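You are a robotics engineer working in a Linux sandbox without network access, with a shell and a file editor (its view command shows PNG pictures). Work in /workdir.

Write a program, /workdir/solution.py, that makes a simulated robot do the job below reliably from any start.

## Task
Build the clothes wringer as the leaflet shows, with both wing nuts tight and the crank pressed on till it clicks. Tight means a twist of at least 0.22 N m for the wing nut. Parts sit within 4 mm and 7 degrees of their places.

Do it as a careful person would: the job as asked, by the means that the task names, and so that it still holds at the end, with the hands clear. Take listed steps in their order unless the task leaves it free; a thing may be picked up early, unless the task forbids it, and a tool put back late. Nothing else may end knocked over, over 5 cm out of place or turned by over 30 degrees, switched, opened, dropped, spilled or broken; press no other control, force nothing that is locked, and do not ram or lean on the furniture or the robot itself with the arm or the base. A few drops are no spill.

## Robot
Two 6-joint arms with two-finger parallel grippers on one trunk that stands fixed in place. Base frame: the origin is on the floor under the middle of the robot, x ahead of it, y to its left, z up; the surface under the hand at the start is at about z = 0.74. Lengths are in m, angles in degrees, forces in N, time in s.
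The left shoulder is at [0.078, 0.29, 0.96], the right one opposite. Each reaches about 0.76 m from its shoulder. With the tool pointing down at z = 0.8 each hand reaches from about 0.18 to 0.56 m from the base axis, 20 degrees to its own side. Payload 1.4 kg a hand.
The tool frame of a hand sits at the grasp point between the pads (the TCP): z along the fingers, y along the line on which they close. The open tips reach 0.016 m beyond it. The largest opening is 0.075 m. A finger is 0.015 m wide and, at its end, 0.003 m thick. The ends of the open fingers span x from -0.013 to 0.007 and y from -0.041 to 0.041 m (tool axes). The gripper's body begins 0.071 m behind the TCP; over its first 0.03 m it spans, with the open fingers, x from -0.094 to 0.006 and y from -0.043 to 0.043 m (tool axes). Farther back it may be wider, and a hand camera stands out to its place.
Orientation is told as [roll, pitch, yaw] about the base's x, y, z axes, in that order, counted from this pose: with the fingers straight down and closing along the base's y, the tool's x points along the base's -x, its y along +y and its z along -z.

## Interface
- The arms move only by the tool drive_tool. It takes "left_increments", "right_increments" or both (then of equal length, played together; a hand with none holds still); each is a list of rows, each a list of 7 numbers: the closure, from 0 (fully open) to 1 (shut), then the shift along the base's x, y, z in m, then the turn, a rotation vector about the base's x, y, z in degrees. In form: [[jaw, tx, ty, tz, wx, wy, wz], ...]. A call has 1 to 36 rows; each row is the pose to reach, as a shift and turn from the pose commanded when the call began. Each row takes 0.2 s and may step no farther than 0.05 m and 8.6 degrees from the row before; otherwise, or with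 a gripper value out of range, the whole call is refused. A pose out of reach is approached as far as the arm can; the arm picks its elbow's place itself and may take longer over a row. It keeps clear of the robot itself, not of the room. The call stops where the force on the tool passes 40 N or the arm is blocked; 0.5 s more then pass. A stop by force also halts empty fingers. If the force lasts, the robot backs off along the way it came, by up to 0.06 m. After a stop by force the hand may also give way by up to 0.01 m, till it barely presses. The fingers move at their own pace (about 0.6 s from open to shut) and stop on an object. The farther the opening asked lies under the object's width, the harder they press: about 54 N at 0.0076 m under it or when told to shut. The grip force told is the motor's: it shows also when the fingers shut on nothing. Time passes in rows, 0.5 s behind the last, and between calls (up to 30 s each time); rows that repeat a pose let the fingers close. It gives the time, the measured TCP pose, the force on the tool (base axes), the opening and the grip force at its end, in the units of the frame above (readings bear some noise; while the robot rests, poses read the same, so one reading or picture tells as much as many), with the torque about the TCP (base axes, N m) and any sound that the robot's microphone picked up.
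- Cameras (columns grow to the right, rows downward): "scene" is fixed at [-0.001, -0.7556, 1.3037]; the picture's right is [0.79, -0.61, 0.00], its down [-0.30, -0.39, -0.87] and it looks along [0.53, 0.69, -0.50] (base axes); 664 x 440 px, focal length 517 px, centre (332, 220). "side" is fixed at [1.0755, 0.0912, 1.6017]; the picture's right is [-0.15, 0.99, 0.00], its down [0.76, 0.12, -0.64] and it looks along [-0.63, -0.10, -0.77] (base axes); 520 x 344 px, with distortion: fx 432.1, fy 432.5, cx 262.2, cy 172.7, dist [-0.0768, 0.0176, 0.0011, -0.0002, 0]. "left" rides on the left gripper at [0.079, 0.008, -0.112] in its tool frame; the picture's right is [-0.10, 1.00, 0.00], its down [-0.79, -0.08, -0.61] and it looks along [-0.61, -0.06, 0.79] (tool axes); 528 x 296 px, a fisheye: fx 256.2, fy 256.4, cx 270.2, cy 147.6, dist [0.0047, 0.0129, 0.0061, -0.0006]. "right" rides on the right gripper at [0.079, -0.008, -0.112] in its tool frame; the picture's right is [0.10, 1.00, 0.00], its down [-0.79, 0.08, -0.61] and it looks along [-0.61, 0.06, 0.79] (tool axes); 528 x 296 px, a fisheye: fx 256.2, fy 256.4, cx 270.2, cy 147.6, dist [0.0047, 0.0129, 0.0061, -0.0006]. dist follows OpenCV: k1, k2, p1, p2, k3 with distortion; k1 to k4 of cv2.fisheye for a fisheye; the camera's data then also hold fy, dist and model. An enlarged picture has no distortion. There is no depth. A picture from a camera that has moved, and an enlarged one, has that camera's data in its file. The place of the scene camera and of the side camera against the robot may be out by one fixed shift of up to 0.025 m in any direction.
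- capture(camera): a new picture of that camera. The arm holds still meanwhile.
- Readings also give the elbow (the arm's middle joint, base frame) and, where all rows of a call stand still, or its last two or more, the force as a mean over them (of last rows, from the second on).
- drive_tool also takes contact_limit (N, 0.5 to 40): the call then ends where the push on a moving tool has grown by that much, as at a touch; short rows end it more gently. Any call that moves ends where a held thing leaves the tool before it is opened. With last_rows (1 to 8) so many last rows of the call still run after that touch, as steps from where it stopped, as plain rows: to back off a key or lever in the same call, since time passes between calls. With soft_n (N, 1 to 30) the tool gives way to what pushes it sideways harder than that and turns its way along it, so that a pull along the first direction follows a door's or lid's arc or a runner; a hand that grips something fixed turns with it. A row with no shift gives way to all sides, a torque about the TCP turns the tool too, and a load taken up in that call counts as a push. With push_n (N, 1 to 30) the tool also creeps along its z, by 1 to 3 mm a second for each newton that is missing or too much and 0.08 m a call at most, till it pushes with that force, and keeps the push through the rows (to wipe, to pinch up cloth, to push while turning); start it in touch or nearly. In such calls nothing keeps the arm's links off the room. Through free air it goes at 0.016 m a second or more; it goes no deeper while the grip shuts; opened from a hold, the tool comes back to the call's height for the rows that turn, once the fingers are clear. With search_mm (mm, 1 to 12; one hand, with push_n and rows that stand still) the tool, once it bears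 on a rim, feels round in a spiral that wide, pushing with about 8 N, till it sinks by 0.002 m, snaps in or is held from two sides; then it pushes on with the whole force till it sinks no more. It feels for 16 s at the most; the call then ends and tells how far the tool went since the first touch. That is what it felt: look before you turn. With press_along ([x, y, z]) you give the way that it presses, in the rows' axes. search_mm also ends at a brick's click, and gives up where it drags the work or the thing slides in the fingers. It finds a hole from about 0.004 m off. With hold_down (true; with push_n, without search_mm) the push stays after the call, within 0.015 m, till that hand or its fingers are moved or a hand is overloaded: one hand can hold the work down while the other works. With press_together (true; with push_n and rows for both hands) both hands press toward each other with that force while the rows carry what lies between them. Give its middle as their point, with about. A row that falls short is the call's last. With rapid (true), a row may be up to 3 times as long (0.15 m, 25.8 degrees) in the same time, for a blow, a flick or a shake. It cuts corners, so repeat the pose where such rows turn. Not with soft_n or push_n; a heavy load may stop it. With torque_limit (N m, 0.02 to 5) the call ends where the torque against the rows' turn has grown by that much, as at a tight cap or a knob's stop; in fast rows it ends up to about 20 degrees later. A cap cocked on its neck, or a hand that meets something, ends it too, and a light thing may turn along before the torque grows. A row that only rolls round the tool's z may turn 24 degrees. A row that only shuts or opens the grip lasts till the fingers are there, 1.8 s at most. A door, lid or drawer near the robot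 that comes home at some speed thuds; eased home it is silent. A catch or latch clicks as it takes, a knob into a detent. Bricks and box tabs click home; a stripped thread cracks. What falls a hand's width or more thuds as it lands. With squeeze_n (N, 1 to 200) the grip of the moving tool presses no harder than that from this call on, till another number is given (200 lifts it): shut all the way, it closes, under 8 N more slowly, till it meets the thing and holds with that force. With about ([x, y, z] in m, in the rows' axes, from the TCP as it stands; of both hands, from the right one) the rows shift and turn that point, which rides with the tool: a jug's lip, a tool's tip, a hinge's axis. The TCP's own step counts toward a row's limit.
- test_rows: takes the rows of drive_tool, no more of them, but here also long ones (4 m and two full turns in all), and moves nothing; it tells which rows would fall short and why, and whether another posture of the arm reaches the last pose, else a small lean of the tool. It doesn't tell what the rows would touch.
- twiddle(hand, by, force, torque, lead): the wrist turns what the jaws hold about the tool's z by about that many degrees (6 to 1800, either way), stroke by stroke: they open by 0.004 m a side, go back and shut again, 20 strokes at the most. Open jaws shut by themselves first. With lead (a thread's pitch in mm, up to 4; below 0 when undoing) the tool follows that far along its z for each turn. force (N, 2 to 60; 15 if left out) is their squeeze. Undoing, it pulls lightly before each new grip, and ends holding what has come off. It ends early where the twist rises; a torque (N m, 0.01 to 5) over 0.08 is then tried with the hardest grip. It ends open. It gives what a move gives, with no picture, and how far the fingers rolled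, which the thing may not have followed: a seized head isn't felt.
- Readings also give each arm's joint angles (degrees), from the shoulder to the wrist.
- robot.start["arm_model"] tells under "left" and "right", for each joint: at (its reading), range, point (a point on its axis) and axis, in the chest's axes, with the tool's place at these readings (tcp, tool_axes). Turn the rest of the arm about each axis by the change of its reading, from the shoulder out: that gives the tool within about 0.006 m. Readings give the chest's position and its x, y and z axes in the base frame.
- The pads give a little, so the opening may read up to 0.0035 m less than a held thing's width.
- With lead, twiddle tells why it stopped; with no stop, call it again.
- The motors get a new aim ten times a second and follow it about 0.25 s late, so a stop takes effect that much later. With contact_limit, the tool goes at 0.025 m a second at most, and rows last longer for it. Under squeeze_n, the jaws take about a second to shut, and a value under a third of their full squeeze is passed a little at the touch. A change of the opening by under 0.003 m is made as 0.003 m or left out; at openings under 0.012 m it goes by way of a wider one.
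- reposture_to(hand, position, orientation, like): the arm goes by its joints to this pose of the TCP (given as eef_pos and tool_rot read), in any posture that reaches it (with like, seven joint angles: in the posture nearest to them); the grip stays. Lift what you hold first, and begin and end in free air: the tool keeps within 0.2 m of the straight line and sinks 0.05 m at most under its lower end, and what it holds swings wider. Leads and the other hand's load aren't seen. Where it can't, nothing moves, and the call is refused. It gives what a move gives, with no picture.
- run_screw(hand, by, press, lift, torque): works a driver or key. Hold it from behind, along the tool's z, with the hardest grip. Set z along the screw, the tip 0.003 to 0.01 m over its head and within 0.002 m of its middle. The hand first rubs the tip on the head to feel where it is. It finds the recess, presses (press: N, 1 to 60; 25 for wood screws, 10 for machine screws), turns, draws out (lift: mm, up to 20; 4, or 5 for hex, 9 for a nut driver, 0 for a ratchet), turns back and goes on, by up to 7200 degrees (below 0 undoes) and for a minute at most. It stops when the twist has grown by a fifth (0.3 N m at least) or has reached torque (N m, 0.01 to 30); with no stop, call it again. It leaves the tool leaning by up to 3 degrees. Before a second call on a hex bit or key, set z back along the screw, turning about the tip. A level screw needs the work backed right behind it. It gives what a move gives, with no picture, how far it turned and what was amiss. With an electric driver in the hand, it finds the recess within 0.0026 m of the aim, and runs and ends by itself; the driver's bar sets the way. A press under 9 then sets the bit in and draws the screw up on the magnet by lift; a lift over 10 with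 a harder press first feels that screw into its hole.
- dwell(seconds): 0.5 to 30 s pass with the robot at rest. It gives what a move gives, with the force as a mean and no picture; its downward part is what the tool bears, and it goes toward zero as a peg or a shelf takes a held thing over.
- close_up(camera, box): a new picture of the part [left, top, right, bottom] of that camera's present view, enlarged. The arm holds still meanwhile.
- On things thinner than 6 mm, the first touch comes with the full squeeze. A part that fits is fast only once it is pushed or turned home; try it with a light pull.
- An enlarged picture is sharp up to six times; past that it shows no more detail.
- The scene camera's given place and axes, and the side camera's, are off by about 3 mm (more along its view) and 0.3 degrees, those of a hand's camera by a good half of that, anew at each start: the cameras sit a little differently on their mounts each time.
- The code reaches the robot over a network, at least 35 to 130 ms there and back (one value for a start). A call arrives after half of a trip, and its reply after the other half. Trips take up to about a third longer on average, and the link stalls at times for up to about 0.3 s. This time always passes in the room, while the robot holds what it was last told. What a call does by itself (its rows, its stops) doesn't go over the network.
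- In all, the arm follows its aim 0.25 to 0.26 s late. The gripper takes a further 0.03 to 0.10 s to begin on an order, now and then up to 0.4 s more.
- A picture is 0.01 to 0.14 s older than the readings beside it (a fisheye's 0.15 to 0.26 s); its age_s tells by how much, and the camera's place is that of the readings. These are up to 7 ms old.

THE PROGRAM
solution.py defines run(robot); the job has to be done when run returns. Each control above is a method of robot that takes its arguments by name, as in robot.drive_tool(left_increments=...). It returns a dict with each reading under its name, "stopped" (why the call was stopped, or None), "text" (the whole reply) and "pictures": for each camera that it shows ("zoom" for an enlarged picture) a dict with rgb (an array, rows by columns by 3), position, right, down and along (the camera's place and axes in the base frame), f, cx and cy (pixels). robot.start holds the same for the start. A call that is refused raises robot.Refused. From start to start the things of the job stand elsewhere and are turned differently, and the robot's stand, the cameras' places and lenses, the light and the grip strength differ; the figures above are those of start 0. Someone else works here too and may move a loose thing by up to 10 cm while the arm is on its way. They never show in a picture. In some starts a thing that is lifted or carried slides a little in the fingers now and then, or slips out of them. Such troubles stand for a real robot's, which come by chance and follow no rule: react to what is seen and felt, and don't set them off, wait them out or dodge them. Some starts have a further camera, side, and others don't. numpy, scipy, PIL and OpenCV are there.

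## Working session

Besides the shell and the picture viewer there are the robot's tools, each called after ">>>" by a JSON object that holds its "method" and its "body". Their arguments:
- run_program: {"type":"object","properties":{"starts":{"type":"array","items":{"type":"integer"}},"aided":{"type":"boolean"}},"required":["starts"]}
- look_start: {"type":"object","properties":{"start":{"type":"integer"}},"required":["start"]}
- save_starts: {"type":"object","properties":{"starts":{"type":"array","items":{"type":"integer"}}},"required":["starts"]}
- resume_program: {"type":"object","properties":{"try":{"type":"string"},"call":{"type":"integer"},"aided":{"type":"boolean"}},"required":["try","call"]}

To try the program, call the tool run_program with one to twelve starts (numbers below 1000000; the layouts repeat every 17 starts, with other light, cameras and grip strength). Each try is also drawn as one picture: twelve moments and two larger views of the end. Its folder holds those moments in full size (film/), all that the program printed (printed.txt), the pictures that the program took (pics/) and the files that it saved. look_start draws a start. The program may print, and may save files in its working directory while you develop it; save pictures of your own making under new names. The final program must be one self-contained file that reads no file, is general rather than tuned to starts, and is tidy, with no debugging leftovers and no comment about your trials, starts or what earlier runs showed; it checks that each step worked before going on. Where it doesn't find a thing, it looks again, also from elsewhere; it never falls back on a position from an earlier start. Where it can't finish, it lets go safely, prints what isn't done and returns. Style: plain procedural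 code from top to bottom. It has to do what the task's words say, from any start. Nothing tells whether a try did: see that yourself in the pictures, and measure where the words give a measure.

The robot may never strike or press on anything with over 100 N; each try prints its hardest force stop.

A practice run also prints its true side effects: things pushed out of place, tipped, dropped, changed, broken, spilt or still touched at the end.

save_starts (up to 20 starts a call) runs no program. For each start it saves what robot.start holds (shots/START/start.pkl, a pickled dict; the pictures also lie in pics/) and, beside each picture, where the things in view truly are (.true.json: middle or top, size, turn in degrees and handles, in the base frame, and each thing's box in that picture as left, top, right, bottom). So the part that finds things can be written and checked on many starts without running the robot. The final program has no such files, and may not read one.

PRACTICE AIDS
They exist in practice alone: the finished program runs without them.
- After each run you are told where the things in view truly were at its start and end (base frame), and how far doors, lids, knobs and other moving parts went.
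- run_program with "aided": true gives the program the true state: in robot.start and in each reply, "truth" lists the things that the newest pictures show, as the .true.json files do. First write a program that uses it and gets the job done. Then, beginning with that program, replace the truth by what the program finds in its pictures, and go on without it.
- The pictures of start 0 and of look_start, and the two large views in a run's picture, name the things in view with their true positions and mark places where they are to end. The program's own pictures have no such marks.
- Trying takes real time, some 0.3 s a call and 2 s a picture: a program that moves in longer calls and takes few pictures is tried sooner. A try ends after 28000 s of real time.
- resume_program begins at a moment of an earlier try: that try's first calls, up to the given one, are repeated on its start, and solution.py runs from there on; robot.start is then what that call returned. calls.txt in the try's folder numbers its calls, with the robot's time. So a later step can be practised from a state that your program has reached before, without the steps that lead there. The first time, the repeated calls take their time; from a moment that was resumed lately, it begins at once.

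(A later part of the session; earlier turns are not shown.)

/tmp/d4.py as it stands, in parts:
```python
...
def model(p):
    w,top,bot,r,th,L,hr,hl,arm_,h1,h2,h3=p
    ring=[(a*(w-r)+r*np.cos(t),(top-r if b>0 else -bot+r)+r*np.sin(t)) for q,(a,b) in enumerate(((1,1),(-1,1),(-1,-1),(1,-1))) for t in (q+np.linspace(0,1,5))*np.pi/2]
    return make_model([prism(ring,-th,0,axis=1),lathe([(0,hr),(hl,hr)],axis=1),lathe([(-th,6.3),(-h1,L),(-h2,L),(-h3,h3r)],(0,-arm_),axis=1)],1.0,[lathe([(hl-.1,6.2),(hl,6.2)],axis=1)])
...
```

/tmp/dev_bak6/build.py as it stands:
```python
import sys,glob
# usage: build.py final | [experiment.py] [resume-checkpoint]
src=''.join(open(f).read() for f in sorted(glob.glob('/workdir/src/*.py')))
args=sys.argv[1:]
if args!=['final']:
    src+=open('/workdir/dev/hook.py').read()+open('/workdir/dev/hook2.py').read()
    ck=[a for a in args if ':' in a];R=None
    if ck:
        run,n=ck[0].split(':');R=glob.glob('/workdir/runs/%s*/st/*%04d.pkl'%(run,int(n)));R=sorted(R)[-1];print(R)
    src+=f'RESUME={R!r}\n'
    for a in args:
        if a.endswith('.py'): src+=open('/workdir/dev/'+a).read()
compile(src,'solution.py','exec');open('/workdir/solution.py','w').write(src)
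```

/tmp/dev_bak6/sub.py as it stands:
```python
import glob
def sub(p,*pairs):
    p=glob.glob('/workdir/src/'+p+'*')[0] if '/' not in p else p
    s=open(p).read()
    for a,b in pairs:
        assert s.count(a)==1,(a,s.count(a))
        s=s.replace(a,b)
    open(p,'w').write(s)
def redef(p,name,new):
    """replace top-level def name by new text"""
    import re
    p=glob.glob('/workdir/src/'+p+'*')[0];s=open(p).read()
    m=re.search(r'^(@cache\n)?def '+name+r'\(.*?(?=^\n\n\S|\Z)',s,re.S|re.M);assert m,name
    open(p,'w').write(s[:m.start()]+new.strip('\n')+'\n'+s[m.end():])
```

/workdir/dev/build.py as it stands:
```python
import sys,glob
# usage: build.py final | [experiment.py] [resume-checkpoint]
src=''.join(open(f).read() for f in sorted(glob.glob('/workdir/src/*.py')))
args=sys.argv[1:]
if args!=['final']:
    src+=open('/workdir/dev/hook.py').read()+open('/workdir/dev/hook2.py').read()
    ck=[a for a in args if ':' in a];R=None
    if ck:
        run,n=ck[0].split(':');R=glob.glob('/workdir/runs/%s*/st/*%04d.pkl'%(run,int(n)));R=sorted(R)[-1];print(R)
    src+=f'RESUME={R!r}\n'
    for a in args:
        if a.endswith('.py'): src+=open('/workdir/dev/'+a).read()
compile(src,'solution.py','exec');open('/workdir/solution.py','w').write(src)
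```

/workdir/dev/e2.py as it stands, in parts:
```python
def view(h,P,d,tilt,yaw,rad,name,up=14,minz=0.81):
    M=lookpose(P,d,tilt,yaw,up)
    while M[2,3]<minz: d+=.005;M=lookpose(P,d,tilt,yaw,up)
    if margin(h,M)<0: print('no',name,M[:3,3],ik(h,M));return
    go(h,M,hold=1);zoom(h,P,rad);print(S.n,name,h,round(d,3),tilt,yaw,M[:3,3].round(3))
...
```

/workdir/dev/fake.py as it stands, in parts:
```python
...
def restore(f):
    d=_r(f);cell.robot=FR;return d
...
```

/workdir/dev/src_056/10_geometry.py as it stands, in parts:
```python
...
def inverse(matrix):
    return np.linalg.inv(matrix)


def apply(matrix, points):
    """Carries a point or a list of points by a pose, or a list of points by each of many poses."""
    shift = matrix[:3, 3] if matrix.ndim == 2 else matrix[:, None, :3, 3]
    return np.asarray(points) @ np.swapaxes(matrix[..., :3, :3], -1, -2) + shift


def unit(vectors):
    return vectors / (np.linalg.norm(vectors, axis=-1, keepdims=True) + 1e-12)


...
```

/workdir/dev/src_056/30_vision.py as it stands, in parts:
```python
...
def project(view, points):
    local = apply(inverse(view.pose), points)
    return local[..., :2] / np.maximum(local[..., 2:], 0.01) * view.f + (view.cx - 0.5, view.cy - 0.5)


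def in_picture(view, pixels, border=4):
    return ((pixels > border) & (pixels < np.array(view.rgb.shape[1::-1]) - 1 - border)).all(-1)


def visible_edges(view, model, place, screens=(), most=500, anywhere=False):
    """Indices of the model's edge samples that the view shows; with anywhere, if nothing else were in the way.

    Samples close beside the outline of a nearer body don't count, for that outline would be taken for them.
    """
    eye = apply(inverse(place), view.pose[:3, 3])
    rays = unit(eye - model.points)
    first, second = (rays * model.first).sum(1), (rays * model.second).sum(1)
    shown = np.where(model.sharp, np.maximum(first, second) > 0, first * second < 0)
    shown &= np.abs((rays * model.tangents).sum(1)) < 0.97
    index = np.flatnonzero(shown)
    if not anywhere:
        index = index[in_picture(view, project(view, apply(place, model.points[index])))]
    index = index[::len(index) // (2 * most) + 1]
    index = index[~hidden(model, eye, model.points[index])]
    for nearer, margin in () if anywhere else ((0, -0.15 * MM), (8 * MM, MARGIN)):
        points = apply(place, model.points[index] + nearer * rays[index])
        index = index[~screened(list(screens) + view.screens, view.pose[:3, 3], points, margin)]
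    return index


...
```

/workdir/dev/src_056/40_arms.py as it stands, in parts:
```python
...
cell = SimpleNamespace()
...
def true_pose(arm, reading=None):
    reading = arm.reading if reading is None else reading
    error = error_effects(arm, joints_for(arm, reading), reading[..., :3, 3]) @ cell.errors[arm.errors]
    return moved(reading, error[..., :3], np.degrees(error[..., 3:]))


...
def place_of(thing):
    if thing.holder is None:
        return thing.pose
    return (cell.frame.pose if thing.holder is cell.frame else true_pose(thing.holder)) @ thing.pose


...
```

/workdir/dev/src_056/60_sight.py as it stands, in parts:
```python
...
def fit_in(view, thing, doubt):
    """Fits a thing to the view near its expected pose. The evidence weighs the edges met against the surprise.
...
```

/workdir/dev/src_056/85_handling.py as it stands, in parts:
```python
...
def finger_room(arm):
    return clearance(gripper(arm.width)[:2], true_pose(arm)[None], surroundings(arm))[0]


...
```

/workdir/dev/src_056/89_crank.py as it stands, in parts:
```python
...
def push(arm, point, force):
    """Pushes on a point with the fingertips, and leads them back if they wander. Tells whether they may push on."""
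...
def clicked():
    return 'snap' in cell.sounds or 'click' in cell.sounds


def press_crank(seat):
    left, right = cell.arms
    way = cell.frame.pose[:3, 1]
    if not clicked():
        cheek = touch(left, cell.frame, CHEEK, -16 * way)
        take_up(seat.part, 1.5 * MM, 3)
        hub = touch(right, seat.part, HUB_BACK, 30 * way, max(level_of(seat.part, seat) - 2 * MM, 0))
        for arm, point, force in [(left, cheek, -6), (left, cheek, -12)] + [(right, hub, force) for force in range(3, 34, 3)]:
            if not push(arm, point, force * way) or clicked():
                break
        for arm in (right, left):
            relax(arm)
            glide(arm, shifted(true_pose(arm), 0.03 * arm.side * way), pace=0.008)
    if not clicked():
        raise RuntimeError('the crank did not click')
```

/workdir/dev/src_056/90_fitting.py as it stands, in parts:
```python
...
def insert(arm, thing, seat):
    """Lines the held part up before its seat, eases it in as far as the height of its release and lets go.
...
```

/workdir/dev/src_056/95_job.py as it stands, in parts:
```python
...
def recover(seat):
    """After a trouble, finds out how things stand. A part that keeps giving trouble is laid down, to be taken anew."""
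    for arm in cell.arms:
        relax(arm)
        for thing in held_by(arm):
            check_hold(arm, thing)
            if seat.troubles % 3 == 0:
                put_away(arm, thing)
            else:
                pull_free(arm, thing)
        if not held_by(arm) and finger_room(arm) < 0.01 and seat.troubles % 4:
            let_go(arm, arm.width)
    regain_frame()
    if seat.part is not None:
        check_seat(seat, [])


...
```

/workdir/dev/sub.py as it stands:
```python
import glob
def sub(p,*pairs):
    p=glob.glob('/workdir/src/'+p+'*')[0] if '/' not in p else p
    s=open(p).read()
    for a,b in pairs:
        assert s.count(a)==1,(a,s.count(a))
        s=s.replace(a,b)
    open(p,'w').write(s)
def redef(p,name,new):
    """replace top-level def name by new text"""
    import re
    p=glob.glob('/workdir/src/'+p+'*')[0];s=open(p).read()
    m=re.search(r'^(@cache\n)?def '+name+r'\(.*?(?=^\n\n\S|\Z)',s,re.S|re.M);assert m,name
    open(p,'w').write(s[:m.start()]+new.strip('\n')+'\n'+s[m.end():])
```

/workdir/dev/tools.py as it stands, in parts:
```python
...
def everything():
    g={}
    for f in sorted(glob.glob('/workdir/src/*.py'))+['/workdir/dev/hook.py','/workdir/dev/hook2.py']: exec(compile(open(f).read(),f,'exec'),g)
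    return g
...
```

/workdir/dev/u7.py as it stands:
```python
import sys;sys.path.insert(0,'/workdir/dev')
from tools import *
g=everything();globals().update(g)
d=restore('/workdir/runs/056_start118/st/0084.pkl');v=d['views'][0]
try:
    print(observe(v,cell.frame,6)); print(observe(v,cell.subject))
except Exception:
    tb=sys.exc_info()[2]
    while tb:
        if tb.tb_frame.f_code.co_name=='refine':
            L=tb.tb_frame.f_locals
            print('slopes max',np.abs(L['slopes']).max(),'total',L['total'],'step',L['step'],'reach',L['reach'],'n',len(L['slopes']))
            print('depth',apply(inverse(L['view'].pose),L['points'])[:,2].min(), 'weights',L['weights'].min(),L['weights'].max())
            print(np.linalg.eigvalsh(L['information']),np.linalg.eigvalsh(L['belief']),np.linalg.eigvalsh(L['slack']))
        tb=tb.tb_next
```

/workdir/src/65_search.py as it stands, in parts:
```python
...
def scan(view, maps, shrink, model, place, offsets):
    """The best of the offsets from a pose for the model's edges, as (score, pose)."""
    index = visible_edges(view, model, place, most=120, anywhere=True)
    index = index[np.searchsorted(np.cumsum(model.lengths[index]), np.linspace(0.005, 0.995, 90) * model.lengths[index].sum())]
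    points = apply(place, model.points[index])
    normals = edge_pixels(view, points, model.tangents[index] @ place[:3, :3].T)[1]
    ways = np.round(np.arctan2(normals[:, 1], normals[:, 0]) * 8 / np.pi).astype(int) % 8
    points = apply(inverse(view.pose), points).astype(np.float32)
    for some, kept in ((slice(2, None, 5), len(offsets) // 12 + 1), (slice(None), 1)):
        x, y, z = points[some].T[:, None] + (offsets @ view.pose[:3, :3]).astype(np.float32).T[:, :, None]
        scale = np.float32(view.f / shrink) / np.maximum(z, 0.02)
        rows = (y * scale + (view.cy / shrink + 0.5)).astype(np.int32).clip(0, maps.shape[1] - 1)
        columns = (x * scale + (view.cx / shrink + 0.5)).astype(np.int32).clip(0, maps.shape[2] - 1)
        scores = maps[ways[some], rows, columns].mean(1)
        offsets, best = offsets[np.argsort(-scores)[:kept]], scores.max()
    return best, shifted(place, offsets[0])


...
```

```bash
cd /workdir; python3 - <<'E'
import sys; sys.path.insert(0,'/workdir/dev')
from sub import *
sub('30',("""        index = index[in_picture(view, project(view, apply(place, model.points[index])))]
""","""        points = apply(place, model.points[index])
        index = index[in_picture(view, project(view, points)) & (apply(inverse(view.pose), points)[:, 2] > 0.02)]
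"""))
sub('95',("finger_room(arm) < 0.01 and","finger_room(arm) < 0.015 and"))
sub('89',("""        for arm, point, force in [(left, cheek, -6), (left, cheek, -12)] + [(right, hub, force) for force in range(3, 34, 3)]:
            if not push(arm, point, force * way) or clicked():
                break
""","""        leaning = unit(3 * way + true_pose(right)[:3, 2])
        pushes = [(left, cheek, -force * way) for force in (6, 12)] + [(right, hub, force * leaning) for force in range(3, 34, 3)]
        for arm, point, force in pushes:
            if not push(arm, point, force) or clicked():
                break
"""))
E
python3 dev/u7.py; grep -n "push\|PUSH" dev/hook*.py | head; for s in 103 99 100 106 112; do echo == $s; grep -iE "push |touch|heard|crank:" runs/056_start$s/out.txt | cut -c1-150 | tail -32; done
```

```text
False
True
dev/hook2.py:25:    _wrap('push',None,lambda r,arm,p,f:log('  push',arm.name[0],np.round(np.linalg.norm(f)),inF(apply(true_pose(arm),FINGERTIPS)),arm.force))
== 103
[1097 2021s] TOUCH l tilt80 yaw-75 [ -1.8 135.6  47.9]
[1106 2039s] TOUCH r tilt70 yaw80 [   1.7 -179.6   87. ]
[1107 2041s]   push l 6.0 [ -2.9 133.3  47.3] [0.1 6.1 1.3]
[1108 2042s]   push l 12.0 [ -3.1 130.9  47.7] [ 0.6 11.  -0.6]
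[1109 2044s]   push r 3.0 [   0.8 -176.    87.4] [ 1.3 -3.1 -0.6]
[1110 2045s]   push r 6.0 [  -0.7 -174.7   88. ] [ 1.6 -7.  -1.9]
[1111 2046s]   push r 9.0 [  -1.5 -173.5   88.5] [-1.5 -8.  -0.5]
[1112 2048s]   push r 12.0 [  -1.3 -172.4   89.3] [ -0.1 -10.2  -1.3]
[1113 2049s]   push r 15.0 [   0.8 -168.   102.2] [ -1.3 -10.3   1. ]
[1113 2049s]   push r 18.0 [   0.8 -168.   102.2] [ -1.3 -10.3   1. ]
crank: the crank did not click
[1134 2092s] TOUCH l tilt75 yaw-75 [ -0.2 135.2  50. ]
[1146 2112s] TOUCH r tilt70 yaw85 [   2.2 -177.9   90.1]
[1147 2113s]   push l 6.0 [ -0.6 132.9  49.7] [-0.3  6.2  1.4]
[1148 2115s]   push l 12.0 [ -1.  130.7  50.1] [ 1.3 11.9  1.6]
[1149 2116s]   push r 3.0 [   1.9 -175.2   92.3] [-0.1 -2.9 -0.8]
[1150 2118s]   push r 6.0 [   2.4 -174.1   92. ] [ 1.2 -5.1 -1.2]
[1151 2119s]   push r 9.0 [   2.3 -173.    93. ] [ 0.  -7.5  0.4]
[1152 2120s]   push r 12.0 [   4.8 -169.2  102.8] [-0.7 -7.9  3. ]
[1152 2120s]   push r 15.0 [   4.8 -169.2  102.8] [-0.7 -7.9  3. ]
crank: the crank did not click
[1173 2166s] TOUCH l tilt75 yaw-75 [ -1.6 135.3  48.4]
[1184 2185s] TOUCH r tilt70 yaw80 [   2.6 -178.6   88.2]
[1185 2186s]   push l 6.0 [ -2.  133.1  47.9] [1.7 4.9 0.7]
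[1186 2188s]   push l 12.0 [ -2.6 130.8  48.2] [ 0.8 11.4  0.6]
[1187 2189s]   push r 3.0 [   2.6 -176.    88.6] [ 2.6 -4.3 -1.3]
[1188 2190s]   push r 6.0 [   2.7 -174.9   89.2] [ 1.1 -6.  -1.5]
[1189 2192s]   push r 9.0 [   2.9 -173.4   90. ] [ 2.4 -8.1  0.2]
[1190 2193s]   push r 12.0 [   2.  -172.2   90.6] [  1.1 -10.7  -1.6]
[1191 2195s]   push r 15.0 [   1.5 -170.9   90.2] [  1.4 -13.7  -1.1]
[1192 2196s] SOUND heard: snap
[1192 2196s]   push r 18.0 [   0.8 -168.7   93.1] [ -1.4 -13.9   0.4]
== 99
[1014 1964s] TOUCH l tilt65 yaw-84 [  0.7 135.1  50.2]
[1023 1979s] TOUCH r tilt80 yaw76 [  -1.2 -179.1   83.2]
[1024 1981s]   push l 6.0 [  0.7 133.   53.6] [-2.1  4.9  0.2]
[1025 1982s]   push l 12.0 [  2.3 131.6  53.4] [ 0.4 11.2 -0.8]
[1026 1984s]   push r 3.0 [  -2.7 -176.7   82.9] [-0.4 -3.3 -0.1]
[1027 1985s]   push r 6.0 [  -3.3 -176.1   82.9] [-0.9 -5.2  0. ]
[1028 1986s]   push r 9.0 [  -3.7 -175.5   83.5] [ 0.6 -7.7 -0.3]
[1029 1987s]   push r 12.0 [  -4.  -174.7   83.4] [  0.2 -11.9   0. ]
[1030 1988s]   push r 15.0 [  -4.6 -173.8   83.6] [ -1.1 -13.5  -0.8]
[1031 1990s] SOUND heard: snap
[1031 1990s]   push r 18.0 [  -4.9 -172.1   84.1] [ -1.7 -17.6   0.4]
== 100
[1146 2194s] SOUND heard: thud
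crank: the left arm was stopped: stopped in row 17 (left hand): the held thing left the tool; the commanded pose is now the measured one
crank: the crank has slipped out of the fingers
[1235 2366s] TOUCH l tilt85 yaw-75 [  0.7 134.2  49.8]
[1243 2381s] TOUCH r tilt60 yaw75 [  -0.2 -179.5   88.7]
[1244 2382s]   push l 6.0 [ -0.8 130.4  50.1] [0.1 5.3 0.8]
[1245 2384s]   push l 12.0 [ -1.5 128.9  50.4] [ 0.8 11.3  0.2]
[1246 2385s]   push r 3.0 [  -1.2 -177.4   89.5] [ 1.2 -3.2 -1.1]
[1247 2387s]   push r 6.0 [  -1.  -176.4   90.6] [-0.6 -5.5 -0.9]
[1248 2388s]   push r 9.0 [  -0.9 -175.6   90.1] [ 2.1 -9.  -0.1]
[1249 2389s]   push r 12.0 [  -0.8 -174.8   89.1] [  0.  -10.8  -0.1]
[1250 2391s] SOUND heard: snap
[1250 2391s]   push r 15.0 [  -1.3 -172.9   89.2] [  1.7 -15.7  -1.1]
== 106
[1101 2089s] TOUCH l tilt80 yaw-79 [ -0.7 135.4  48.6]
[1111 2110s] TOUCH r tilt70 yaw75 [   0.8 -182.    87.3]
[1112 2111s]   push l 6.0 [ -0.5 133.   48.3] [-2.5  6.4  0.5]
[1113 2113s]   push l 12.0 [ -0.9 130.7  48.9] [ 0.1 12.2  0. ]
[1114 2114s]   push r 3.0 [  -0.4 -177.5   87.5] [ 0.9 -3.9 -0.9]
[1115 2116s]   push r 6.0 [  -0.9 -175.7   87.9] [ 2.6 -6.9 -2.2]
[1116 2117s]   push r 9.0 [  -1.3 -174.    90.2] [ 1.1 -8.2 -0.7]
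[1117 2118s]   push r 12.0 [  -0.3 -173.3   90.7] [  0.3 -10.3  -0.3]
[1118 2120s] SOUND heard: snap
[1118 2120s]   push r 15.0 [   1.2 -169.6   99.5] [ -1.2 -10.7  -0.1]
== 112
[1141 2150s] TOUCH l tilt65 yaw-83 [  0.8 135.1  50. ]
[1151 2165s] TOUCH r tilt70 yaw91 [   0.3 -179.2   86.6]
[1152 2166s]   push l 6.0 [  0.4 133.1  51.7] [ 0.5  5.3 -1. ]
[1153 2168s]   push l 12.0 [ -1.2 131.3  53.3] [-2.7 10.2 -0.2]
[1154 2169s]   push r 3.0 [  -1.  -175.9   87.4] [ 1.5 -3.3 -1.4]
[1155 2171s]   push r 6.0 [  -0.9 -175.1   88.4] [ 0.9 -5.  -0.4]
[1156 2172s]   push r 9.0 [  -1.1 -174.5   89.7] [-0.1 -8.1 -0.3]
[1157 2173s]   push r 12.0 [  -1.8 -173.9   90.5] [ -0.5 -10.4  -0.3]
[1158 2175s] SOUND heard: snap
[1158 2175s]   push r 15.0 [  -1.6 -172.1   91.1] [ -0.7 -13.8  -0.4]
```

```bash
cd /workdir; cat > dev/u7.py <<'E'
import sys;sys.path.insert(0,'/workdir/dev')
from tools import *
g=everything();globals().update(g)
d=restore('/workdir/runs/056_start118/st/0084.pkl');v=d['views'][0]
for t in (cell.frame,cell.subject):
    p=place_of(t);i=visible_edges(v,t.model,p);print(t.kind,len(i),apply(inverse(v.pose),apply(p,t.model.points))[:,2].min())
    f=fit_in(v,t,cell.doubt);print(f.score,f.count,f.evidence,f.twist)
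E
python3 dev/u7.py; grep -E "^\[8[2-6] " runs/056_start118/out.txt | cut -c1-150
```

```text
frame 513 -0.06735771787511373
0.7207996338358144 26.628544081255182 5.809141100280131 [ 0.    0.   -0.    0.    0.   -0.01]
drip pan 164 -0.014971302620723463
0.6685074376409591 180.6701745880235 25.127464412968546 [-0.01 -0.   -0.    0.04  0.    0.02]
[84 189s]  fit r frame 0.79 n27 x8 e7 [ 2.5  0.1 -0.2] [ 0.1 -0.  -0.9]
[84 189s] RECOVER
```

```bash
cd /workdir; rm -rf dev/src_057; cp -r src dev/src_057; python3 dev/build.py && timeout 500 dev/dry.sh 15 17 2>&1 | tail -5; cat dev/dry.sh; ls ck | head -30
```

```text
#!/bin/bash
# dry.sh a b S1 S2 : dry runs of two layouts
export OMP_NUM_THREADS=1 OPENBLAS_NUM_THREADS=1; a=$1; b=$2; shift; shift
for s in "$@"; do python3 -u /workdir/dev/fake.py $s $a $b > /tmp/f$s.txt 2>&1 & done; wait
for s in "$@"; do echo "--- $s"; grep -v -E " M | settle|took|ended|sits|push|==" /tmp/f$s.txt | cut -c1-120 | sed -E 's/ +/ /g; s/\[ /[/g'; tail -1 /tmp/f$s.txt; done
0.pkl
15.pkl
2.pkl
6.pkl
7.pkl
8.pkl
9.pkl
```

```bash
cd /workdir; timeout 560 dev/dry.sh 0 17 2 9 2>&1 | tail -30
```

```text
[497 746s] TAKE r wing nut [49.4 -237.7 17.8] w4 tilt40 yaw-0 [-12.5 0. 20.1]
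[507 758s] INSERT r wing nut [20.7 -126. 198. ] h4 tilt40 yaw61
[511 768s] post l True [-177.9 76.8 284.6]
[514 771s] post l True [-49.4 148.6 284.6]
[517 776s] post l True [-25.5 54.5 446.2]
[528 791s] TAKE r feed board [-60.5 -431.5 20. ] w46 tilt41 yaw0 [0. -30. 7.]
[538 804s] PASS [300. -100. 1004.8] [0. 0. 180.] tilt40 yaw90
[540 809s] TAKE l feed board [-147.8 -65.9 269.1] w10 tilt90 yaw-70 [-17. -131. 5.]
[553 831s] INSERT l feed board [56.5 0. 97. ] h9 tilt90 yaw-69
[556 841s] post r True [52.9 -313.7 195.7]
[560 846s] post r True [107.7 -199.8 375.3]
[564 852s] post r True [-138. -329.1 210.6]
[578 867s] TAKE l feed board [-60.4 372.3 20.5] w46 tilt30 yaw3 [0. -60. 7.]
[588 881s] PASS [298.2 -3.1 1006.3] [-23.51 40.73 56.77] tilt52 yaw-81
[590 886s] TAKE r feed board [-146.5 34.2 269.4] w10 tilt48 yaw33 [10. 0. 5.]
[603 907s] INSERT r feed board [-56.5 0. 97. ] h4 tilt84 yaw-19
[607 916s] post l True [-157.7 179.7 375.7]
[611 919s] post l True [-125.8 269.1 289.9]
[615 923s] post l True [-157.4 179.3 375.3]
[629 937s] FIND_SHAFT
[635 953s] TAKE l crank [-180.3 -235.7 21.1] w6 tilt40 yaw-92 [0. -2.8 -30. ]
[645 968s] PASS [352.8 121.6 1009.8] [-0. -90. -0.] tilt40 yaw0
[647 973s] TAKE r crank [-65.9 133.2 268.9] w21 tilt79 yaw41 [0. -40. -54.5]
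[660 993s] INSERT r crank [0. -168. 89.2] h6 tilt42 yaw108
[664 1005s] post l True [-175.9 -11.5 234. ]
[667 1007s] post l True [-175.8 -11.6 234. ]
[670 1011s] post l True [-241.7 -123.8 234.6]
[688 1035s] TOUCH l tilt75 yaw-74 [0. 134.7 50. ]
[696 1048s] TOUCH r tilt75 yaw86 [-0.1 -175.7 86.9]
[700 1054s] == crank cpu 285
```

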